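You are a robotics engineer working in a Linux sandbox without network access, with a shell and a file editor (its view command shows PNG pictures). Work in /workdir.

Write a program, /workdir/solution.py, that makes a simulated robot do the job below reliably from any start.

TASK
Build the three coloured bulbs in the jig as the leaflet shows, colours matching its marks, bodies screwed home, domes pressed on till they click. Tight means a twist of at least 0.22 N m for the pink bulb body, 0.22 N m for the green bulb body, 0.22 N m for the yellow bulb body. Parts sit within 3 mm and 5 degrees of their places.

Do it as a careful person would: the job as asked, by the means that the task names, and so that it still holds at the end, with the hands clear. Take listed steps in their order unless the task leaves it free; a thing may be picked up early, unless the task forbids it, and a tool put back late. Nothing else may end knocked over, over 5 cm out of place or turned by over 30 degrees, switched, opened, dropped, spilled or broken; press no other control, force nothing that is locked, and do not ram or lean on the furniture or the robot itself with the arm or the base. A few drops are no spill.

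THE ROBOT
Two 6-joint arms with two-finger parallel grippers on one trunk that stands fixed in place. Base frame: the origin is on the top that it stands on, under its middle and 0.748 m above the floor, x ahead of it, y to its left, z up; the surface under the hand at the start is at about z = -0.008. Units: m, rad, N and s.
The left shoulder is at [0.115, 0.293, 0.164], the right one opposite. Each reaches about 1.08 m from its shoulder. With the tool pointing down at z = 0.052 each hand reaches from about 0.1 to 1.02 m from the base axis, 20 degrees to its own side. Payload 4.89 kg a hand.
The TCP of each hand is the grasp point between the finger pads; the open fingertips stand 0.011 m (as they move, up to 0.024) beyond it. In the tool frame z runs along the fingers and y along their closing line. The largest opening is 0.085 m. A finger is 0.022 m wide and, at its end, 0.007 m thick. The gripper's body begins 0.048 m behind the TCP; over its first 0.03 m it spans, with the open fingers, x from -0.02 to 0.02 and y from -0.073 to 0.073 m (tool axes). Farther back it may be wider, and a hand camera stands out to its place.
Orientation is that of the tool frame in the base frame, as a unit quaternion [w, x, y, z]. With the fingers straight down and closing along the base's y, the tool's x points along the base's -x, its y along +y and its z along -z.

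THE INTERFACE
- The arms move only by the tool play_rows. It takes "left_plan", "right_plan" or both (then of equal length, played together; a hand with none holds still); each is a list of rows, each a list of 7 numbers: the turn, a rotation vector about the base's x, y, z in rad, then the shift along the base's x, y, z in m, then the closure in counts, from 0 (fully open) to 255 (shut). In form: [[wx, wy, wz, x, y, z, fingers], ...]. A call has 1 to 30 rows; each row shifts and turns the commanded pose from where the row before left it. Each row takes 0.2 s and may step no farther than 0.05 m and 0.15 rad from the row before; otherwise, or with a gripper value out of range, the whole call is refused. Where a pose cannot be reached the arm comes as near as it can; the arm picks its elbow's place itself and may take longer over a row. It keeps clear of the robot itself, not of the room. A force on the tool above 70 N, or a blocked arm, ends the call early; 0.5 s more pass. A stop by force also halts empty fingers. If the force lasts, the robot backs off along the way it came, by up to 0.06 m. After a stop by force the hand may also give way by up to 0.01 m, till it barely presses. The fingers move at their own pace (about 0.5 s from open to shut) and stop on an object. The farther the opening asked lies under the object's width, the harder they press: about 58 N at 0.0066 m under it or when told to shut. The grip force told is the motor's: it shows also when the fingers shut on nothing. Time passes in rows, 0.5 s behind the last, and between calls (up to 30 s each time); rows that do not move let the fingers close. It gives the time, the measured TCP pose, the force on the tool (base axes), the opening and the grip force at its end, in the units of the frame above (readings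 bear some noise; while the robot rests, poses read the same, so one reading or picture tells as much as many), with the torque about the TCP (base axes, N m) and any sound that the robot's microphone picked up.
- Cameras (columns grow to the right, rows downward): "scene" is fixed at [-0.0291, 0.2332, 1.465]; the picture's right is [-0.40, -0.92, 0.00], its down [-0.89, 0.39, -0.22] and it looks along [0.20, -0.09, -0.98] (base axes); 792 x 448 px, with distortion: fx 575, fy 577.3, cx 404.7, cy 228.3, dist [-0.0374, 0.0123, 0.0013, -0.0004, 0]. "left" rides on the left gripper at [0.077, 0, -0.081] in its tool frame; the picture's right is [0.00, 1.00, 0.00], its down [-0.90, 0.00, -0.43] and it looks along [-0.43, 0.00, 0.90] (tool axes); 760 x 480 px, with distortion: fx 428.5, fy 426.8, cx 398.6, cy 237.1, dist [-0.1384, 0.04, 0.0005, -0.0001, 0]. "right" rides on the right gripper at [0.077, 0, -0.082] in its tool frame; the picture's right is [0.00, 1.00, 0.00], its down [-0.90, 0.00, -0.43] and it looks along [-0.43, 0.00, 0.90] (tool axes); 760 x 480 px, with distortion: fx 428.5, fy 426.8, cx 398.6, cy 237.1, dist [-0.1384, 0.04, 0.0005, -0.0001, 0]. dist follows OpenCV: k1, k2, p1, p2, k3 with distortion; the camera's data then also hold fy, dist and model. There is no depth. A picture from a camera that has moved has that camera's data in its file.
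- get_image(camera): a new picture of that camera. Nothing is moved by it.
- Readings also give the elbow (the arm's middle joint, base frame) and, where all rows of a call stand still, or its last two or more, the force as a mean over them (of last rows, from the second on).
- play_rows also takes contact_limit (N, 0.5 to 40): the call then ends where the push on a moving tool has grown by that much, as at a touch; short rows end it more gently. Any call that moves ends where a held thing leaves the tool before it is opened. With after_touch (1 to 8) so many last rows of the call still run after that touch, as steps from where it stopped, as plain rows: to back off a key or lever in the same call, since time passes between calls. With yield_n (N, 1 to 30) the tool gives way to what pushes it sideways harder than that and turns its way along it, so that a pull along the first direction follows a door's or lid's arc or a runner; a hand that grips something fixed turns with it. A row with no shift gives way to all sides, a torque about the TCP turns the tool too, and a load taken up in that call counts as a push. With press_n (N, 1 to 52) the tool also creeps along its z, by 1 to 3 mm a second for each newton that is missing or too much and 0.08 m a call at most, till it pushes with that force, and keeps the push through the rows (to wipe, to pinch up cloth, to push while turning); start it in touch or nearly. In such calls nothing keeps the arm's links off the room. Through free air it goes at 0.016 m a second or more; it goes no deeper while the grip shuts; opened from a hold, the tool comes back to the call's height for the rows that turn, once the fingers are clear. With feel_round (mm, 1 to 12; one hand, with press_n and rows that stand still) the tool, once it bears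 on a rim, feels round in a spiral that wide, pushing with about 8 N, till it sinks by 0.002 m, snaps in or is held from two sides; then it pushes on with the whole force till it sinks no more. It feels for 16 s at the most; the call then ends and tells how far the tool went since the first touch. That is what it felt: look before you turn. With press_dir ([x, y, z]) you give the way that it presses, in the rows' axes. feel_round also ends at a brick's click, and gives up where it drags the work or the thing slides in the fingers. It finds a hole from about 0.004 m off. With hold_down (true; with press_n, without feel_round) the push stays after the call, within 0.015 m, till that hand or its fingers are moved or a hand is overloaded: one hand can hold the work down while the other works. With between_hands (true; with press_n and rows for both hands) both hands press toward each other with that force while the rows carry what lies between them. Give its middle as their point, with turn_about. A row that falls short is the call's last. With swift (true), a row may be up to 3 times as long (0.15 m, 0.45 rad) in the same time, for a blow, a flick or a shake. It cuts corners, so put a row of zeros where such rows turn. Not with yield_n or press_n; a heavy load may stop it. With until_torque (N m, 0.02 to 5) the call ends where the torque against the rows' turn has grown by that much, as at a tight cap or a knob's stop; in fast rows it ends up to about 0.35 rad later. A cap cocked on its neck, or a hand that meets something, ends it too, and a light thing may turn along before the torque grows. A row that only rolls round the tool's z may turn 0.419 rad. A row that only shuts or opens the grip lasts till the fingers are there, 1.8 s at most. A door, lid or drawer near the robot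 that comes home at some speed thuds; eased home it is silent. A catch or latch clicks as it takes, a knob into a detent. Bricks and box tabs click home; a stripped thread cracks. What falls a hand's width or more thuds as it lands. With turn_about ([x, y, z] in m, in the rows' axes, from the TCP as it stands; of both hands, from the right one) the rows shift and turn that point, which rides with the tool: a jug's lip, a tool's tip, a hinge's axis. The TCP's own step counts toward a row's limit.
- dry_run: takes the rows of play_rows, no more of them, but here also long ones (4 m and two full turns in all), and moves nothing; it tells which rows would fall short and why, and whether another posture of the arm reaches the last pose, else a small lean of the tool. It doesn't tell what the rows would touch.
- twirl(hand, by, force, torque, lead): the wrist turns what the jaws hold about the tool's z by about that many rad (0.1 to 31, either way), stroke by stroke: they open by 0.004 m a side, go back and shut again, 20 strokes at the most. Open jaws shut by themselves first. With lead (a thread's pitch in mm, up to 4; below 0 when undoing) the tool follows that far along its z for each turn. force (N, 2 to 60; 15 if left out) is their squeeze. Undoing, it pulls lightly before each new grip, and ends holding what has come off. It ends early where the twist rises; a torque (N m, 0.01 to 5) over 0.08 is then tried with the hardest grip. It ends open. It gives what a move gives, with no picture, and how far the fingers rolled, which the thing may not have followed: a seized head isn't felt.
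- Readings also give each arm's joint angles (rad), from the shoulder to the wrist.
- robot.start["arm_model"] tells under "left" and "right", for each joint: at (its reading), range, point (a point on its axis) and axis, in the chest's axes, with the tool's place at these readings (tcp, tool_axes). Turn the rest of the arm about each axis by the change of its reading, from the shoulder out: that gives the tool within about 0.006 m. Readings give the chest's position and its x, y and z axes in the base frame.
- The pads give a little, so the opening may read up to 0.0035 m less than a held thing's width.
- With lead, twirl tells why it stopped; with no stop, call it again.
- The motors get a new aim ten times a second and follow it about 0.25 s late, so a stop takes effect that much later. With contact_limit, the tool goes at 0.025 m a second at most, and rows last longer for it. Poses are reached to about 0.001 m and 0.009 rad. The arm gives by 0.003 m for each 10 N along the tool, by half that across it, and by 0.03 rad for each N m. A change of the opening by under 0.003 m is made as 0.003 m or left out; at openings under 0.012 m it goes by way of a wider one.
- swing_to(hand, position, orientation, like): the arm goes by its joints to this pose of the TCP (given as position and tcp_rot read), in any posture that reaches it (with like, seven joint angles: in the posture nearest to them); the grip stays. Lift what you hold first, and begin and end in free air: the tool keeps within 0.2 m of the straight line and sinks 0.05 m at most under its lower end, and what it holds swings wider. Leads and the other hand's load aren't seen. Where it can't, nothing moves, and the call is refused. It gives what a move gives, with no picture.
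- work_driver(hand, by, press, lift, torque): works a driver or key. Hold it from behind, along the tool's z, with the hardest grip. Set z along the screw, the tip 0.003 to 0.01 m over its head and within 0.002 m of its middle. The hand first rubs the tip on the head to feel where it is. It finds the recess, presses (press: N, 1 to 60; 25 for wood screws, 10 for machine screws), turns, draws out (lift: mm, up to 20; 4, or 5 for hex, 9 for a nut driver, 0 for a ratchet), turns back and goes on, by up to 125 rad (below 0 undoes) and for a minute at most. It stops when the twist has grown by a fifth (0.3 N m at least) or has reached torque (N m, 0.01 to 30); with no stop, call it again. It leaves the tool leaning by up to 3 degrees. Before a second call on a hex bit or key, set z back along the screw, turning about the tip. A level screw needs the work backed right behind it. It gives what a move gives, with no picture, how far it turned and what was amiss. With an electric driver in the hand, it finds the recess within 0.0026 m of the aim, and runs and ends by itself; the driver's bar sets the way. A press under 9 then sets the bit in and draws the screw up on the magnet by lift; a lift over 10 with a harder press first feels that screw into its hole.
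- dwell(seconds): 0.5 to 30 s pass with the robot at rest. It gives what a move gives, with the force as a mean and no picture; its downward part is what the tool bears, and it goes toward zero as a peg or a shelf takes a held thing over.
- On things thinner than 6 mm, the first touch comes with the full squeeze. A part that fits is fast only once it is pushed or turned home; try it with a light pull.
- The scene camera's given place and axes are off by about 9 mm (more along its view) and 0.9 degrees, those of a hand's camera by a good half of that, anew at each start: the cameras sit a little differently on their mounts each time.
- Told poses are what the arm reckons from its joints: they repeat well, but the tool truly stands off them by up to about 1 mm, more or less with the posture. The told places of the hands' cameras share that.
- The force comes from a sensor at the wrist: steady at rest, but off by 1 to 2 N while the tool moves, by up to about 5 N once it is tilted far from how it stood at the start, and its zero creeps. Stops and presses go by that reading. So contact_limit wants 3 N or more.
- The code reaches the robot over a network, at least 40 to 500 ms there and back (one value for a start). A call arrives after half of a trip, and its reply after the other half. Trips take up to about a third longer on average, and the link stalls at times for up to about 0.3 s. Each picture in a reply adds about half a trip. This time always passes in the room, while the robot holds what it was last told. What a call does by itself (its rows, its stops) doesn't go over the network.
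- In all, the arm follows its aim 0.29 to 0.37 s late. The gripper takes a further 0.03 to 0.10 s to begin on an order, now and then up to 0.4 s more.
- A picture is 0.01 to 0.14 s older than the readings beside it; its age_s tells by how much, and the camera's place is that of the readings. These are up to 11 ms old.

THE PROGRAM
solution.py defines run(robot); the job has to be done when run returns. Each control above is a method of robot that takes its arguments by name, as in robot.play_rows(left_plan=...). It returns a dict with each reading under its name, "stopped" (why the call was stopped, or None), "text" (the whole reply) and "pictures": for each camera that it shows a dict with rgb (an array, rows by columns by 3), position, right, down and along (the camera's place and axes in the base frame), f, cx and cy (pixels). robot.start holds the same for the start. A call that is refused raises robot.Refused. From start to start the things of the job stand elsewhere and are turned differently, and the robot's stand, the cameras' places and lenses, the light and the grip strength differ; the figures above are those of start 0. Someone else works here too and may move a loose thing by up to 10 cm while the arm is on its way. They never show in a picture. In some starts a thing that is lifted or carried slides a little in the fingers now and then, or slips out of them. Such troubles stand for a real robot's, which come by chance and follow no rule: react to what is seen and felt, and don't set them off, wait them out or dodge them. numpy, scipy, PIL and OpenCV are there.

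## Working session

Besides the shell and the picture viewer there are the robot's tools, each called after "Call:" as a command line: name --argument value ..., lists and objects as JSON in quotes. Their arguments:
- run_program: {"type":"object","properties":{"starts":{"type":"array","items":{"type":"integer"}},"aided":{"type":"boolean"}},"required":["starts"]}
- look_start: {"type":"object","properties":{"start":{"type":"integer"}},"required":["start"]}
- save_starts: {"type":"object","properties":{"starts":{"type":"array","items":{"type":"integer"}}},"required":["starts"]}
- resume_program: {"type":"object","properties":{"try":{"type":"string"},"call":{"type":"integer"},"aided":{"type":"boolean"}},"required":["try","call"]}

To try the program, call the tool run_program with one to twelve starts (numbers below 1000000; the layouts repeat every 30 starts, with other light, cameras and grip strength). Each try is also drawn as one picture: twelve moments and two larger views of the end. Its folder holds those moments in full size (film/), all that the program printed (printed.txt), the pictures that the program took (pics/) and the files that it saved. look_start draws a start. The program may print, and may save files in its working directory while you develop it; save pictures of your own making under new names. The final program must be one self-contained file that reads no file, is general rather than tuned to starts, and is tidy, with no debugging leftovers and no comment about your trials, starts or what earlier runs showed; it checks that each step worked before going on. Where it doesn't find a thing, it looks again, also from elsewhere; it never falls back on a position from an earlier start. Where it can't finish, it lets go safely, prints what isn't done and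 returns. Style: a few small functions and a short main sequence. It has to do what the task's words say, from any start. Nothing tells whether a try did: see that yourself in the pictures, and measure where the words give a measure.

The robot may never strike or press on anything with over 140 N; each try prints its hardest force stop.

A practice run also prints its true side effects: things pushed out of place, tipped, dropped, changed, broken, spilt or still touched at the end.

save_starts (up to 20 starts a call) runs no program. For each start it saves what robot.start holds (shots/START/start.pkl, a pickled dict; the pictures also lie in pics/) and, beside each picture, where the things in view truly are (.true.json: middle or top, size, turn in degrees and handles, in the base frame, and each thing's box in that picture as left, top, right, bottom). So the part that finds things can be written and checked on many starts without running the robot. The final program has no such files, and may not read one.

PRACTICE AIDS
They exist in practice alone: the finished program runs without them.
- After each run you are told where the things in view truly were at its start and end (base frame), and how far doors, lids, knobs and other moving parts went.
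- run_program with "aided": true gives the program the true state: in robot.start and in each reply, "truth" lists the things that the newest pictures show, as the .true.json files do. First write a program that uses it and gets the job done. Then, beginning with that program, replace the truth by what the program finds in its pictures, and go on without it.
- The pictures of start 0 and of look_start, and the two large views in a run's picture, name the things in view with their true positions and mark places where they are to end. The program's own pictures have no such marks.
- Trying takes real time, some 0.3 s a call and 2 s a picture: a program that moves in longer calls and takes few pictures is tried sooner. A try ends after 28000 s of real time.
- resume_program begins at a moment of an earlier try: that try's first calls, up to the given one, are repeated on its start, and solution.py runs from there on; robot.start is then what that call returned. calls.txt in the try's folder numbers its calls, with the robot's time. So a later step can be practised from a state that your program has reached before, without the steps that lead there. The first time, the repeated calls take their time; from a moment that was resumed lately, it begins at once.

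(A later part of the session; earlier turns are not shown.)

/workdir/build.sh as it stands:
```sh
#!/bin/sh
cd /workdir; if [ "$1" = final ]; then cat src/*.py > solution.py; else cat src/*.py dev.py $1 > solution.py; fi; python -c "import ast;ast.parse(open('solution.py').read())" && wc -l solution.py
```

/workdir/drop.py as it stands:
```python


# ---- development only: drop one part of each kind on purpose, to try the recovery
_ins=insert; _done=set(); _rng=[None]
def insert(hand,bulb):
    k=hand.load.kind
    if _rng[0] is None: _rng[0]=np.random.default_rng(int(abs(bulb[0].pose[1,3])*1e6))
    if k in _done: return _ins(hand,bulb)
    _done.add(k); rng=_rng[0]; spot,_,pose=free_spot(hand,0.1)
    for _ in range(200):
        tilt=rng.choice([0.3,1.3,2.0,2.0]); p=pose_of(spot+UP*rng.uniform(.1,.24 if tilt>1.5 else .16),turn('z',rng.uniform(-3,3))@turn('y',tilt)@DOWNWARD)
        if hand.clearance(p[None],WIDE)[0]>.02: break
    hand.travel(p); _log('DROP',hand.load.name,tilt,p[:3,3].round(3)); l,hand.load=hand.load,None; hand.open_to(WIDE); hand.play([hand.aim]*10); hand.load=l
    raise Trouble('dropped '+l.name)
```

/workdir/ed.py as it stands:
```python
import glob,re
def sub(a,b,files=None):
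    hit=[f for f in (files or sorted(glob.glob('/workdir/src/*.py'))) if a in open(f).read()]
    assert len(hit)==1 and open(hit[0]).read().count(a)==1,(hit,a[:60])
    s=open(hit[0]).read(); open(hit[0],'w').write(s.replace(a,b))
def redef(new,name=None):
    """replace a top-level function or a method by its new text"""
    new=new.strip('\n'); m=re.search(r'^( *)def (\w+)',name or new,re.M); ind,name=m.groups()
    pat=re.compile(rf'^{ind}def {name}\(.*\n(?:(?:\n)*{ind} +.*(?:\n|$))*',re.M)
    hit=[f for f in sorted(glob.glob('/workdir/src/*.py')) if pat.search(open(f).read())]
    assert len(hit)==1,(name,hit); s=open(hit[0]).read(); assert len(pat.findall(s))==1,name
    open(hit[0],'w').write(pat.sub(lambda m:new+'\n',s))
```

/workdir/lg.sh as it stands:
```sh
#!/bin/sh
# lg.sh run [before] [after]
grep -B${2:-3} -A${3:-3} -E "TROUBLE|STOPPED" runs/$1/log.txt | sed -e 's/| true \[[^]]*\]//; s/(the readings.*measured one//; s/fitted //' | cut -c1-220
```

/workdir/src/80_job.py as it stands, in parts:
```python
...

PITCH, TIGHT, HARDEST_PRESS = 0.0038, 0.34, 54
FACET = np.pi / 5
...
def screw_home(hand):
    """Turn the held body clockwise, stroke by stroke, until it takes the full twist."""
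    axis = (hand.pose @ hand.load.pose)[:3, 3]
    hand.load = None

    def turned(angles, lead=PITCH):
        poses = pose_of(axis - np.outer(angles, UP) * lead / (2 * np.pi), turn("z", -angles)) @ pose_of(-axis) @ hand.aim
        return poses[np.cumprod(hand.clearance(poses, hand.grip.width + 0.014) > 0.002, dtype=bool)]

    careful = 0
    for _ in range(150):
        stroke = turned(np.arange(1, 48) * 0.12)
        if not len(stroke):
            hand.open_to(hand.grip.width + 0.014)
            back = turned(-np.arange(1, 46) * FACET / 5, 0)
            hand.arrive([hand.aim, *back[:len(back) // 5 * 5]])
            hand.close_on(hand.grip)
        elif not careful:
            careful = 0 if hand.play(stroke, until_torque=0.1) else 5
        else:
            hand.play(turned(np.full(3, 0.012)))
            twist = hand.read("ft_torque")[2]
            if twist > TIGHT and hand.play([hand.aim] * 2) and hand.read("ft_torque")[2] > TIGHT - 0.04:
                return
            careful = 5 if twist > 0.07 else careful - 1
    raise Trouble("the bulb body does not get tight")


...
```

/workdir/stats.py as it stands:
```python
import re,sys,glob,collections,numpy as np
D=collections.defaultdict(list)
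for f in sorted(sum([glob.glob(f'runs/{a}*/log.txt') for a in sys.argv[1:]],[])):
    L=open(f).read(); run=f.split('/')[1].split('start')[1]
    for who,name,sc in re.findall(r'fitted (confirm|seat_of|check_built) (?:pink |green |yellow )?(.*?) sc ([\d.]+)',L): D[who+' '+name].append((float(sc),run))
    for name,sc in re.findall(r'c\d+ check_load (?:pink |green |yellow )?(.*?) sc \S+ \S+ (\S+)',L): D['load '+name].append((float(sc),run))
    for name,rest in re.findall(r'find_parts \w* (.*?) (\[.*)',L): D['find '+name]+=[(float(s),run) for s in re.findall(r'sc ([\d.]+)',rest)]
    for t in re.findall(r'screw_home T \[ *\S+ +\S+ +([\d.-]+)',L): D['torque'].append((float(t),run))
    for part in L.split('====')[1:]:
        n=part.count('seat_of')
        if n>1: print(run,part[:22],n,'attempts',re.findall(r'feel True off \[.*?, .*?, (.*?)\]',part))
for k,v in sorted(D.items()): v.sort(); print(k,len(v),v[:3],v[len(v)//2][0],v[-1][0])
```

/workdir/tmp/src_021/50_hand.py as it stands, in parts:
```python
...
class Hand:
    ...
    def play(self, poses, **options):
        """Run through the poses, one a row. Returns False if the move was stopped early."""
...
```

Call:
run_program --starts '[49,21,24,25,56,27,58,59]' --aided true

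```text
start 49: the program ran to its end; ended at 1145 s after 530 calls; force stops 0; side effects: none; picture: runs/022_start49/film.png
truly, at the start (base frame, m): bulb driver middle [0.118, 0.111, 0.02], turned -28.0 degrees; heat sink middle [0.253, 0.258, 0.001], turned -113.0 degrees; pink light disc middle [0.272, -0.334, -0.001], turned 55.0 degrees; bulb driver middle [0.272, 0.454, 0.02], turned 143.0 degrees; heat sink middle [0.457, 0.287, 0.001], turned -89.0 degrees; green light disc middle [0.086, 0.054, -0.001], turned 28.0 degrees; bulb driver middle [0.198, 0.151, 0.02], turned -86.0 degrees; heat sink middle [0.355, 0.337, 0.001], turned 141.0 degrees; yellow light disc middle [0.167, -0.236, -0.001], turned -36.0 degrees; pink bulb body middle [0.458, 0.209, 0.024], turned 177.0 degrees; pink bulb dome middle [0.424, -0.272, 0.014], turned -31.0 degrees; green bulb body middle [0.175, 0.012, 0.024], turned 159.0 degrees; green bulb dome middle [0.359, -0.378, 0.014], turned -27.0 degrees; yellow bulb body middle [0.401, 0.442, 0.024], turned 30.0 degrees; yellow bulb dome middle [0.285, -0.191, 0.014], turned 119.0 degrees; leaflet middle [0.627, -0.028, 0.126], turned -93.0 degrees
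truly, at the end (base frame, m): bulb driver middle [0.284, 0.038, 0.068], turned -13.0 degrees; bulb driver middle [0.283, -0.062, 0.068], turned 67.0 degrees; heat sink middle [0.284, 0.038, 0.079], turned -134.0 degrees; green light disc middle [0.284, 0.039, 0.092], turned 27.0 degrees; heat sink middle [0.283, -0.062, 0.079], turned 81.0 degrees; yellow light disc middle [0.283, -0.062, 0.092], turned -22.0 degrees; pink bulb dome middle [0.286, 0.138, 0.098], turned 28.0 degrees; green bulb body middle [0.284, 0.038, 0.046], turned -35.0 degrees; green bulb dome middle [0.284, 0.038, 0.098], turned 32.0 degrees; yellow bulb body middle [0.283, -0.062, 0.046], turned 135.0 degrees; yellow bulb dome middle [0.283, -0.062, 0.098], turned 135.0 degrees
All three bulbs are built.
END leaflet moved 0.0 [5, 5, 5] cpu 83 wall 902 MB 237

start 21: the program ran to its end; ended at 1200 s after 544 calls; force stops 0; side effects: none; picture: runs/022_start21/film.png
truly, at the start (base frame, m): bulb driver middle [0.164, -0.088, 0.022], turned -180.0 degrees; heat sink middle [0.228, 0.254, 0.003], turned 162.0 degrees; pink light disc middle [0.189, -0.151, 0.002], turned 166.0 degrees; bulb driver middle [0.514, -0.001, 0.022], turned 42.0 degrees; heat sink middle [0.36, 0.237, 0.003], turned -160.0 degrees; green light disc middle [0.087, -0.227, 0.002], turned -128.0 degrees; bulb driver middle [0.355, -0.011, 0.022], turned 137.0 degrees; heat sink middle [0.114, -0.036, 0.003], turned 162.0 degrees; yellow light disc middle [0.385, -0.339, 0.002], turned -158.0 degrees; pink bulb body middle [0.341, 0.073, 0.027], turned -151.0 degrees; pink bulb dome middle [0.391, -0.5, 0.017], turned 113.0 degrees; green bulb body middle [0.212, -0.467, 0.027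], turned -128.0 degrees; green bulb dome middle [0.3, -0.381, 0.017], turned 84.0 degrees; yellow bulb body middle [0.473, -0.072, 0.027], turned -13.0 degrees; yellow bulb dome middle [0.206, -0.34, 0.017], turned 103.0 degrees; leaflet middle [0.597, -0.274, 0.128], turned -100.0 degrees
truly, at the end (base frame, m): pink bulb body middle [0.284, -0.02, 0.049], turned 14.0 degrees; pink bulb dome middle [0.284, -0.02, 0.101], turned -172.0 degrees; green bulb body middle [0.264, -0.118, 0.049], turned 104.0 degrees; green bulb dome middle [0.264, -0.118, 0.101], turned 84.0 degrees; yellow bulb body middle [0.244, -0.216, 0.049], turned 153.0 degrees; yellow bulb dome middle [0.244, -0.216, 0.101], turned -166.0 degrees
All three bulbs are built.
END leaflet moved 0.0 [5, 5, 5] cpu 59 wall 935 MB 237

start 24: the program ran to its end; ended at 1431 s after 631 calls; force stops 0; side effects: none; picture: runs/022_start24/film.png
truly, at the start (base frame, m): bulb driver middle [0.295, 0.254, 0.019], turned -53.0 degrees; heat sink middle [0.193, -0.094, 0.0], turned -35.0 degrees; pink light disc middle [0.181, -0.365, -0.001], turned -47.0 degrees; bulb driver middle [0.465, -0.216, 0.019], turned -47.0 degrees; heat sink middle [0.253, 0.064, 0.0], turned 176.0 degrees; green light disc middle [0.156, -0.555, -0.001], turned -28.0 degrees; bulb driver middle [0.213, 0.295, 0.019], turned -77.0 degrees; heat sink middle [0.503, -0.006, 0.0], turned 3.0 degrees; yellow light disc middle [0.293, -0.558, -0.001], turned -3.0 degrees; pink bulb body middle [0.129, -0.215, 0.024], turned 15.0 degrees; pink bulb dome middle [0.339, -0.39, 0.014], turned -169.0 degrees; green bulb body middle [0.45, -0.301, 0.024], turned 180.0 degrees; green bulb dome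 middle [0.024, -0.208, 0.014], turned -161.0 degrees; yellow bulb body middle [0.114, 0.003, 0.024], turned 106.0 degrees; yellow bulb dome middle [0.375, -0.517, 0.014], turned -93.0 degrees; leaflet middle [0.645, -0.101, 0.125], turned -93.0 degrees
truly, at the end (base frame, m): bulb driver middle [0.244, -0.242, 0.067], turned -137.0 degrees; heat sink middle [0.244, -0.242, 0.078], turned -12.0 degrees; yellow light disc middle [0.245, -0.242, 0.092], turned 72.0 degrees; pink bulb body middle [0.267, -0.043, 0.046], turned -134.0 degrees; pink bulb dome middle [0.267, -0.043, 0.098], turned -105.0 degrees; green bulb body middle [0.256, -0.143, 0.046], turned 30.0 degrees; green bulb dome middle [0.256, -0.143, 0.098], turned -146.0 degrees; yellow bulb body middle [0.244, -0.242, 0.046], turned 15.0 degrees; yellow bulb dome middle [0.244, -0.242, 0.098], turned -33.0 degrees
Trying again: the pink light disc is not where it was.
Trying again: the green light disc is not where it was.
Trying again: the pink bulb dome slipped out of the right hand.
All three bulbs are built.
END leaflet moved 0.0 [5, 5, 5] cpu 82 wall 1076 MB 232

start 25: the program ran to its end; ended at 1105 s after 502 calls; force stops 0; side effects: none; picture: runs/022_start25/film.png
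truly, at the start (base frame, m): bulb driver middle [0.333, 0.243, 0.021], turned 116.0 degrees; heat sink middle [0.528, 0.094, 0.002], turned 146.0 degrees; pink light disc middle [0.496, -0.366, 0.001], turned -160.0 degrees; bulb driver middle [0.246, 0.227, 0.021], turned 108.0 degrees; heat sink middle [0.201, 0.43, 0.002], turned 36.0 degrees; green light disc middle [0.2, 0.032, 0.001], turned 15.0 degrees; bulb driver middle [0.38, 0.275, 0.021], turned -117.0 degrees; heat sink middle [0.426, 0.371, 0.002], turned 60.0 degrees; yellow light disc middle [0.55, -0.216, 0.001], turned -149.0 degrees; pink bulb body middle [0.309, 0.316, 0.026], turned 119.0 degrees; pink bulb dome middle [0.45, -0.174, 0.016], turned 31.0 degrees; green bulb body middle [0.469, 0.233, 0.026], turned -172.0 degrees; green bulb dome middle [0.236, -0.264, 0.016], turned -141.0 degrees; yellow bulb body middle [0.401, 0.045, 0.026], turned -31.0 degrees; yellow bulb dome middle [0.114, -0.073, 0.016], turned -65.0 degrees; leaflet middle [0.675, 0.053, 0.127], turned -99.0 degrees
truly, at the end (base frame, m): heat sink middle [0.313, -0.067, 0.08], turned -9.0 degrees; yellow light disc middle [0.313, -0.067, 0.094], turned -134.0 degrees; pink bulb body middle [0.337, 0.131, 0.048], turned -91.0 degrees; pink bulb dome middle [0.337, 0.131, 0.1], turned 60.0 degrees; green bulb body middle [0.325, 0.032, 0.048], turned -23.0 degrees; green bulb dome middle [0.325, 0.032, 0.1], turned -126.0 degrees; yellow bulb body middle [0.313, -0.067, 0.048], turned 119.0 degrees; yellow bulb dome middle [0.313, -0.067, 0.1], turned -92.0 degrees
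All three bulbs are built.
END leaflet moved 0.0 [5, 5, 5] cpu 72 wall 851 MB 244

start 56: the program ran to its end; ended at 1245 s after 540 calls; force stops 0; side effects: none; picture: runs/022_start56/film.png
truly, at the start (base frame, m): bulb driver middle [0.229, 0.135, 0.022], turned 90.0 degrees; heat sink middle [0.308, 0.323, 0.003], turned -97.0 degrees; pink light disc middle [0.307, -0.346, 0.001], turned -78.0 degrees; bulb driver middle [0.241, 0.421, 0.022], turned -35.0 degrees; heat sink middle [0.49, 0.258, 0.003], turned 100.0 degrees; green light disc middle [0.137, 0.134, 0.001], turned 39.0 degrees; bulb driver middle [0.235, 0.379, 0.022], turned -99.0 degrees; heat sink middle [0.098, 0.245, 0.003], turned -133.0 degrees; pink bulb body middle [0.25, 0.065, 0.026], turned -20.0 degrees; pink bulb dome middle [0.466, -0.126, 0.016], turned 44.0 degrees; green bulb body middle [0.228, -0.247, 0.026], turned 141.0 degrees; green bulb dome middle [0.154, 0.003, 0.016], turned 50.0 degrees; yellow bulb body middle [0.351, -0.126, 0.026], turned 83.0 degrees; yellow bulb dome middle [0.344, -0.449, 0.016], turned 10.0 degrees; leaflet middle [0.652, -0.078, 0.128], turned -99.0 degrees
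truly, at the end (base frame, m): heat sink middle [0.294, -0.064, 0.081], turned -163.0 degrees; yellow light disc middle [0.294, -0.064, 0.094], turned -125.0 degrees; pink bulb body middle [0.316, 0.135, 0.049], turned -177.0 degrees; pink bulb dome middle [0.316, 0.135, 0.101], turned 103.0 degrees; green bulb body middle [0.305, 0.035, 0.048], turned 37.0 degrees; green bulb dome middle [0.305, 0.035, 0.101], turned 140.0 degrees; yellow bulb body middle [0.294, -0.064, 0.048], turned -82.0 degrees; yellow bulb dome middle [0.294, -0.064, 0.101], turned 85.0 degrees
All three bulbs are built.
END leaflet moved 0.0 [5, 5, 5] cpu 58 wall 917 MB 244

start 27: the program ran to its end; ended at 1134 s after 525 calls; force stops 0; side effects: none; picture: runs/022_start27/film.png
truly, at the start (base frame, m): bulb driver middle [0.456, 0.324, 0.025], turned -94.0 degrees; heat sink middle [0.318, 0.406, 0.006], turned 33.0 degrees; pink light disc middle [0.159, -0.082, 0.004], turned -81.0 degrees; bulb driver middle [0.118, 0.216, 0.025], turned 58.0 degrees; heat sink middle [0.258, 0.289, 0.006], turned -143.0 degrees; green light disc middle [0.286, -0.338, 0.004], turned -97.0 degrees; bulb driver middle [0.184, 0.283, 0.025], turned 123.0 degrees; heat sink middle [0.221, 0.139, 0.006], turned 116.0 degrees; yellow light disc middle [0.417, -0.196, 0.004], turned -146.0 degrees; pink bulb body middle [0.239, -0.168, 0.029], turned -120.0 degrees; pink bulb dome middle [0.55, -0.294, 0.019], turned -61.0 degrees; green bulb body middle [0.174, -0.004, 0.029], turned -170.0 degrees; green bulb dome middle [0.13, -0.253, 0.019], turned -119.0 degrees; yellow bulb body middle [0.524, -0.072, 0.029], turned 55.0 degrees; yellow bulb dome middle [0.435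, -0.287, 0.019], turned 161.0 degrees; leaflet middle [0.699, 0.008, 0.131], turned -88.0 degrees
truly, at the end (base frame, m): bulb driver middle [0.301, -0.104, 0.073], turned -154.0 degrees; heat sink middle [0.3, -0.105, 0.084], turned 3.0 degrees; yellow light disc middle [0.301, -0.104, 0.097], turned -161.0 degrees; pink bulb body middle [0.308, 0.095, 0.051], turned 75.0 degrees; pink bulb dome middle [0.308, 0.095, 0.104], turned -21.0 degrees; green bulb body middle [0.304, -0.004, 0.051], turned 25.0 degrees; green bulb dome middle [0.304, -0.004, 0.104], turned -90.0 degrees; yellow bulb body middle [0.3, -0.104, 0.051], turned -125.0 degrees; yellow bulb dome middle [0.3, -0.104, 0.104], turned -169.0 degrees
All three bulbs are built.
END leaflet moved 0.0 [5, 5, 5] cpu 66 wall 878 MB 239

start 58: the program ran to its end; ended at 1177 s after 575 calls; force stops 0; side effects: none; picture: runs/022_start58/film.png
truly, at the start (base frame, m): bulb driver middle [0.098, -0.159, 0.021], turned 126.0 degrees; heat sink middle [0.179, -0.183, 0.002], turned 53.0 degrees; pink light disc middle [0.435, -0.303, 0.0], turned -100.0 degrees; bulb driver middle [0.178, -0.013, 0.021], turned -1.0 degrees; heat sink middle [0.31, 0.246, 0.002], turned 3.0 degrees; green light disc middle [0.064, -0.299, 0.0], turned -61.0 degrees; bulb driver middle [0.37, 0.022, 0.021], turned -37.0 degrees; heat sink middle [0.192, 0.181, 0.002], turned 126.0 degrees; yellow light disc middle [0.232, -0.497, 0.0], turned 83.0 degrees; pink bulb body middle [0.474, -0.144, 0.025], turned 158.0 degrees; green bulb body middle [0.419, -0.415, 0.025], turned -143.0 degrees; green bulb dome middle [0.278, -0.602, 0.015], turned 118.0 degrees; yellow bulb body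 middle [0.229, 0.077, 0.025], turned -170.0 degrees; yellow bulb dome middle [0.542, -0.316, 0.015], turned 125.0 degrees; leaflet middle [0.621, -0.013, 0.127], turned -82.0 degrees
truly, at the end (base frame, m): bulb driver middle [0.293, -0.168, 0.069], turned 96.0 degrees; heat sink middle [0.314, -0.266, 0.08], turned -42.0 degrees; green light disc middle [0.293, -0.167, 0.093], turned -123.0 degrees; heat sink middle [0.293, -0.168, 0.08], turned 96.0 degrees; yellow light disc middle [0.314, -0.265, 0.093], turned 143.0 degrees; pink bulb body middle [0.272, -0.07, 0.047], turned 9.0 degrees; pink bulb dome middle [0.272, -0.07, 0.099], turned 176.0 degrees; green bulb body middle [0.293, -0.168, 0.047], turned 82.0 degrees; green bulb dome middle [0.293, -0.168, 0.099], turned -165.0 degrees; yellow bulb body middle [0.313, -0.266, 0.047], turned -5.0 degrees; yellow bulb dome middle [0.313, -0.266, 0.099], turned 125.0 degrees
Trying again: the green bulb dome is not where it was.
All three bulbs are built.
END leaflet moved 0.0 [5, 5, 5] cpu 66 wall 875 MB 234

start 59: the program ran to its end; ended at 1145 s after 523 calls; force stops 0; side effects: none; picture: runs/022_start59/film.png
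truly, at the start (base frame, m): bulb driver middle [0.322, 0.221, 0.02], turned -52.0 degrees; heat sink middle [0.507, -0.086, 0.001], turned -177.0 degrees; pink light disc middle [0.185, -0.214, -0.001], turned -60.0 degrees; bulb driver middle [0.368, -0.033, 0.02], turned 161.0 degrees; heat sink middle [0.395, 0.278, 0.001], turned 29.0 degrees; green light disc middle [0.368, -0.358, -0.001], turned 62.0 degrees; bulb driver middle [0.486, 0.341, 0.02], turned 160.0 degrees; heat sink middle [0.475, 0.216, 0.001], turned -126.0 degrees; yellow light disc middle [0.321, -0.278, -0.001], turned 162.0 degrees; pink bulb body middle [0.234, -0.054, 0.024], turned 58.0 degrees; pink bulb dome middle [0.455, -0.288, 0.015], turned -120.0 degrees; green bulb body middle [0.407, 0.116, 0.024], turned 115.0 degrees; green bulb dome middle [0.369, -0.191, 0.015], turned -135.0 degrees; yellow bulb body middle [0.269, 0.098, 0.024], turned 32.0 degrees; yellow bulb dome middle [0.038, -0.179, 0.015], turned -170.0 degrees; leaflet middle [0.681, -0.058, 0.126], turned -96.0 degrees
truly, at the end (base frame, m): bulb driver middle [0.331, 0.092, 0.068], turned -67.0 degrees; heat sink middle [0.313, -0.007, 0.079], turned -147.0 degrees; pink light disc middle [0.33, 0.092, 0.093], turned -30.0 degrees; bulb driver middle [0.312, -0.007, 0.068], turned -125.0 degrees; heat sink middle [0.295, -0.105, 0.079], turned -15.0 degrees; green light disc middle [0.312, -0.007, 0.093], turned 113.0 degrees; bulb driver middle [0.295, -0.105, 0.068], turned 100.0 degrees; heat sink middle [0.33, 0.092, 0.079], turned -141.0 degrees; yellow light disc middle [0.295, -0.105, 0.093], turned -168.0 degrees; pink bulb body middle [0.33, 0.092, 0.047], turned -96.0 degrees; pink bulb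 dome middle [0.33, 0.092, 0.099], turned -76.0 degrees; green bulb body middle [0.313, -0.007, 0.047], turned -94.0 degrees; green bulb dome middle [0.313, -0.007, 0.099], turned -105.0 degrees; yellow bulb body middle [0.295, -0.105, 0.047], turned -178.0 degrees; yellow bulb dome middle [0.295, -0.105, 0.099], turned 161.0 degrees
All three bulbs are built.
END leaflet moved 0.0 [5, 5, 5] cpu 80 wall 908 MB 244
```

```bash
cd /workdir && cp -r src tmp/src_022 && python - 022 < stats.py; ./lg.sh 022_start24 3 5; ./lg.sh 022_start58 2 3; grep -c snap runs/022*/log.txt; grep -h HEARD runs/022*/log.txt | awk '{$1="";$2="";print}' | sort | uniq -c
```

```text
25  heat sink [0.424 0.37 2 attempts ['8.6', '5.7']
check_built bulb body 24 [(0.75, '25'), (0.76, '59'), (0.77, '27')] 0.8 0.89
check_built bulb dome 48 [(0.86, '49'), (0.86, '56'), (0.86, '58')] 0.88 0.9
check_built bulb driver 24 [(0.81, '24'), (0.82, '25'), (0.82, '59')] 0.84 0.87
check_built heat sink 24 [(0.53, '25'), (0.55, '25'), (0.55, '25')] 0.66 0.82
check_built light disc 24 [(0.79, '59'), (0.8, '27'), (0.82, '21')] 0.85 0.88
confirm bulb body 52 [(0.7, '24'), (0.72, '24'), (0.74, '27')] 0.82 0.93
confirm bulb dome 55 [(0.03, '58'), (0.85, '25'), (0.86, '58')] 0.9 0.91
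confirm bulb driver 52 [(0.7, '59'), (0.79, '56'), (0.81, '21')] 0.85 0.88
confirm heat sink 52 [(0.78, '21'), (0.78, '25'), (0.79, '25')] 0.85 0.9
confirm light disc 58 [(0.06, '24'), (0.24, '24'), (0.82, '24')] 0.87 0.93
find bulb body 24 [(0.72, '25'), (0.72, '49'), (0.73, '49')] 0.83 0.9
find bulb dome 26 [(0.64, '49'), (0.64, '49'), (0.7, '56')] 0.91 0.97
find bulb driver 24 [(0.59, '49'), (0.69, '59'), (0.75, '49')] 0.86 0.9
find heat sink 24 [(0.59, '25'), (0.61, '49'), (0.61, '49')] 0.67 0.79
find light disc 26 [(0.63, '49'), (0.66, '49'), (0.75, '25')] 0.84 0.91
load bulb body 28 [(0.61, '24'), (0.63, '24'), (0.64, '49')] 0.7 0.8
load bulb dome 28 [(0.72, '24'), (0.76, '25'), (0.77, '49')] 0.82 0.85
load bulb driver 28 [(0.7, '49'), (0.71, '49'), (0.76, '25')] 0.78 0.82
load heat sink 29 [(0.68, '25'), (0.74, '21'), (0.75, '25')] 0.78 0.82
load light disc 32 [(0.58, '24'), (0.58, '49'), (0.6, '49')] 0.67 0.82
seat_of bulb body 97 [(0.73, '24'), (0.73, '56'), (0.74, '49')] 0.83 0.88
seat_of socket 24 [(0.69, '24'), (0.69, '27'), (0.7, '24')] 0.77 0.86
torque 24 [(0.31, '59'), (0.34, '56'), (0.39, '27')] 0.55 0.97
  956.5 c408 check_built heat sink sc 0.70 d [0.2, -0.7, -0.4] lean 0.2  tilt 0 err [0.8, 0.2, -0.4]
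  956.5 c408 plan_grasp ==== pink light disc [ 0.182 -0.365 -0.002] right tilt 27 open 0.041
  968.9 c412 confirm pink light disc sc 0.06 d [0.6, -1.5, -0.0] lean 0.0  tilt 0 err [-75.4, 50.0, -0.6]
  968.9 c412 TROUBLE in take_hold : the pink light disc is not where it was [] [([0.195, -0.361, 0.053], 0.042, 0.0)]
  986.9 c421 find_parts pink light disc [ 0.259 -0.417 -0.003] 0 sc 0.89
  986.9 c421 plan_grasp ==== pink light disc [ 0.259 -0.417 -0.002] left tilt 0 open 0.041
 1014.2 c428 confirm pink light disc sc 0.82 d [-0.4, 0.4, 0.0] lean 0.0  tilt 0 err [0.2, -0.5, -0.6]
 1018.3 c430 feel False off [-0.4, -0.0, 0.7] F [ 0.2  0.2 -0.4]
 1018.3 c431 confirm pink light disc sc 0.82 d [0.4, -0.2, 0.0] lean 0.0  tilt 0 err [0.6, -0.6, -0.6]
--
 1089.2 c462 feel True off [-0.1, 0.2, 2.5] F [ 0.2  0.2 -0.9]
 1093.1 c464 plan_grasp ==== green light disc [ 0.44  -0.42  -0.002] right tilt 0 open 0.041
 1099.9 c467 confirm green light disc sc 0.24 d [1.5, -0.8, -0.0] lean 0.0  tilt 0 err [-2.5, 3.2, -0.6]
 1099.9 c467 TROUBLE in take_hold : the green light disc is not where it was [] [([0.44, -0.42, 0.054], 0.0416, 0.1)]
 1122.5 c478 find_parts green light disc [ 0.444 -0.425 -0.001] 0 sc 0.89
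 1122.5 c478 plan_grasp ==== green light disc [ 0.444 -0.425 -0.002] right tilt 0 open 0.041
 1130.6 c481 confirm green light disc sc 0.88 d [0.1, -0.3, 0.0] lean 0.0  tilt 0 err [0.2, -1.2, -0.6]
 1134.6 c483 feel False off [0.0, 0.2, -0.7] F [ 0.3 -0.5  0.6]
 1134.6 c484 confirm green light disc sc 0.90 d [-0.0, 0.1, 0.0] lean 0.0  tilt 0 err [0.2, -1.1, -0.6]
--
 1186.2 c515 confirm pink bulb dome sc 0.90 d [0.4, -0.3, 0.0] lean 0.0  tilt 0 err [0.6, -1.4, -0.5]
 1191.1 c517 feel False off [-0.3, 0.2, 0.2] F [ 0.5 -0.4  0.2]
 1191.1 c518 confirm pink bulb dome sc 0.91 d [-0.1, 0.4, 0.0] lean 0.0  tilt 0 err [0.5, -0.9, -0.5]
 1191.1 c519 STOPPED stopped in row 1 (right hand): the held thing left the tool; the commanded pose is now the measured one
 1193.1 c520 STOPPED stopped in row 2 (right hand): the held thing left the tool; the commanded pose is now the measured one
 1194.1 c520 close_on 0.0536 9.1
 1196.1 c521 feel False off [0.2, 0.0, 0.6] F [ 0.4  0.3 -0.2]
 1196.1 c522 STOPPED stopped in row 9 (right hand): the held thing left the tool; the commanded pose is now the measured one
 1198.8 c522 TROUBLE in insert : the pink bulb dome slipped out of the right hand [] [([0.364, -0.287, 0.121], 0.0508, 0.3)]
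 1220.0 c532 find_parts pink bulb dome [ 0.37  -0.35   0.015] 0 sc 0.97
 1220.0 c532 plan_grasp ==== pink bulb dome [ 0.37  -0.35   0.014] right tilt 0 open 0.077
 1226.9 c535 confirm pink bulb dome sc 0.90 d [0.5, -0.0, 0.0] lean 0.0  tilt 0 err [0.9, -0.6, -0.5]
 1231.8 c537 feel False off [-0.4, -0.1, 0.1] F [ 0.6 -0.1  0.3]
 1231.8 c538 confirm pink bulb dome sc 0.90 d [0.3, -0.1, 0.0] lean 0.0  tilt 0 err [1.2, -0.8, -0.5]
 1008.8 c488 plan_grasp ==== green bulb dome [ 0.279 -0.604  0.015] right tilt 0 open 0.077
 1026.5 c493 confirm green bulb dome sc 0.03 d [-0.4, 0.6, -0.0] lean 0.0  tilt 0 err [47.7, -69.2, -0.4]
 1026.5 c493 TROUBLE in take_hold : the green bulb dome is not where it was [] [([0.279, -0.604, 0.066], 0.0772, 0.0)]
 1052.0 c505 find_parts green bulb dome [ 0.232 -0.535  0.015] 0 sc 0.92
 1052.0 c505 plan_grasp ==== green bulb dome [ 0.232 -0.535  0.015] right tilt 18 open 0.077
 1061.5 c509 confirm green bulb dome sc 0.89 d [-0.1, 0.4, 0.0] lean 0.0  tilt 0 err [0.7, -0.5, -0.4]
runs/022_start21/log.txt:3
runs/022_start24/log.txt:3
runs/022_start25/log.txt:3
runs/022_start27/log.txt:3
runs/022_start49/log.txt:3
runs/022_start56/log.txt:3
runs/022_start58/log.txt:3
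runs/022_start59/log.txt:3
     19   HEARD heard: snap 4
      5   HEARD heard: snap 9
```

```bash
cd /workdir && for r in 59 56 27 24; do grep -B1 screw_home runs/022_start$r/log.txt | grep -v '^--' | cut -c1-230; done
```

```text
  273.9 c96 turn 30 stopped in row 7 ( [-0.03, -0.08, -0.16] [-0.2, -0.3, -0.4] 0.15 0.15 0.16 0.15 0.16 0.17 0.16 0.18 0.17 0.19 0.21 0.2 0.2 0.2 0.21 0.21 0.21 0.21 0.22 0.21 0.31 0.8 0.94
  309.7 c119 screw_home T [-0.07 -0.01  0.94] F [ 0.5 -0.1 -0.5]
  407.5 c154 turn 30 stopped in row 6 ( [0.02, -0.05, -0.14] [0.0, -0.2, -0.2] -0.04 0.11 0.12 0.12 0.11 0.12 0.14 0.13 0.15 0.14 0.15 0.16 0.14 0.16 0.18 0.18 0.19 0.19 0.19 0.2 0.19 0.19 0.2 0.18 0.19 0.18 0.42 0.39
  451.0 c182 screw_home T [ 0.01 -0.13  0.39] F [-0.9 -0.2  0.7]
  529.5 c213 turn 30 stopped in row 6 ( [0.0, -0.08, -0.13] [-0.8, -0.3, 0.5] 0.08 0.09 0.07 0.09 0.1 0.1 0.1 0.1 0.1 0.13 0.13 0.11 0.13 0.13 0.16 0.15 0.15 0.17 0.17 0.18 0.18 0.16 0.2 0.21 0.2 0.2 0.18 0.18 0.43 0.31
  575.2 c243 screw_home T [ 0.06 -0.04  0.31] F [-0.3 -0.5  0.4]
  288.9 c98 turn 30 stopped in row 5 ( [0.01, 0.04, -0.12] [0.4, 0.0, -0.1] 0.15 0.16 0.16 0.19 0.18 0.19 0.19 0.21 0.21 0.2 0.24 0.25 0.24 0.25 0.29 0.26 0.29 0.26 0.31 0.33 0.32 0.34 0.35 0.34
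  326.9 c122 screw_home T [0.03 0.02 0.34] F [ 0.  -0.5  0.3]
  428.7 c157 turn 30 stopped in row 7 ( [-0.1, -0.1, -0.15] [-0.6, 0.7, 0.4] -0.01 0.18 0.2 0.2 0.2 0.2 0.23 0.22 0.24 0.26 0.26 0.24 0.27 0.28 0.29 0.3 0.29 0.3 0.3 0.32 0.33 0.33 0.32 0.32 0.32 0.29 0.32 0.32 0.65 0.47
  475.5 c187 screw_home T [-0.03 -0.01  0.47] F [ 0.3 -0.1 -0.1]
  557.4 c218 turn 30 stopped in row 7 ( [0.11, -0.11, -0.12] [-0.2, -0.9, 1.0] 0.14 0.14 0.14 0.16 0.16 0.17 0.2 0.21 0.22 0.21 0.2 0.22 0.24 0.21 0.25 0.25 0.26 0.26 0.24 0.29 0.3 0.3 0.32 0.3 0.32 0.32 0.33 0.34 0.32 0.33 0.34 0
  610.3 c252 screw_home T [ 0.01 -0.06  0.55] F [-0.1 -0.6  0.6]
  261.0 c94 turn 30 stopped in row 8 ( [0.0, -0.05, -0.15] [-0.8, 0.8, 0.8] 0.12 0.13 0.14 0.15 0.14 0.15 0.15 0.15 0.17 0.18 0.19 0.18 0.18 0.22 0.23 0.22 0.23 0.21 0.24 0.24 0.25 0.28 0.26 0.24 0.26 0.24 0.25 0.22 0.25 0.24 0.42
  307.2 c126 screw_home T [ 0.   -0.02  0.39] F [ 0.3 -0.2  0.3]
  405.2 c161 turn 30 stopped in row 7 ( [-0.08, -0.05, -0.15] [-0.7, 0.4, 0.2] 0.16 0.16 0.18 0.17 0.17 0.21 0.22 0.2 0.21 0.22 0.22 0.24 0.23 0.25 0.25 0.26 0.28 0.28 0.27 0.3 0.29 0.3 0.3 0.29 0.29 0.29 0.29 0.52 0.55
  447.1 c190 screw_home T [-0.1  -0.04  0.55] F [-0.6  0.5  0.9]
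  547.8 c225 turn 30 stopped in row 6 ( [0.04, -0.01, -0.15] [0.0, 0.3, 0.2] 0.12 0.12 0.13 0.15 0.16 0.17 0.17 0.16 0.19 0.19 0.19 0.2 0.18 0.21 0.21 0.22 0.25 0.24 0.26 0.25 0.26 0.28 0.28 0.29 0.29 0.29 0.29 0.29 0.28 0.29 0.27
  595.4 c258 screw_home T [-0.02 -0.07  0.64] F [ 0.1 -0.3 -0.2]
  286.1 c95 turn 30 stopped in row 4 ( [-0.02, 0.01, -0.07] [-0.2, 0.1, -0.2] 0.11 0.12 0.13 0.14 0.14 0.14 0.15 0.16 0.16 0.19 0.16 0.17 0.2 0.2 0.21 0.22 0.21 0.24 0.24 0.25 0.26 0.25 0.27 0.24 0.27 0.28 0.27 0.27 0.28 0.27 0.29
  340.5 c132 screw_home T [-0.04  0.04  0.97] F [-0.1  0.1 -0.1]
  444.8 c167 turn 30 stopped in row 6 ( [-0.04, -0.03, -0.12] [-0.3, -0.4, 0.7] 0.14 0.15 0.14 0.16 0.17 0.17 0.19 0.19 0.21 0.21 0.21 0.22 0.2 0.24 0.24 0.24 0.25 0.26 0.27 0.27 0.28 0.28 0.28 0.28 0.29 0.28 0.29 0.29 0.29 0.3 0.
  493.6 c200 screw_home T [-0.08  0.04  0.86] F [ 0.6 -0.2  0.5]
  627.9 c252 turn 30 stopped in row 6 ( [-0.1, 0.15, -0.13] [1.4, 0.2, 0.6] 0.14 0.16 0.16 0.17 0.18 0.18 0.18 0.19 0.22 0.23 0.24 0.23 0.25 0.26 0.28 0.29 0.29 0.31 0.31 0.3 0.32 0.31 0.32 0.26 0.31 0.32 0.33 0.32 0.32 0.9 0.91
  673.5 c283 screw_home T [-0.06  0.15  0.91] F [ 0.6  0.2 -0.6]
```

```bash
cd /workdir && cat > tmp/x.py <<'EOF'
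from ed import *
sub('PITCH, TIGHT, HARDEST_PRESS = 0.0038, 0.34, 54','PITCH, TIGHT, HARDEST_PRESS = 0.0038, 0.44, 54')
sub('''    careful = 0
    for _ in range(150):''','''    careful = twist = 0
    for _ in range(200):''')
sub('hand.play(turned(np.full(3, 0.012)))','hand.play(turned(np.full(3, 0.012 if twist < 0.17 else 0.008)))')
sub('> TIGHT - 0.04','> TIGHT - 0.06')
EOF
python - < tmp/x.py; ./build.sh drop.py
```

```text
1548 solution.py
```

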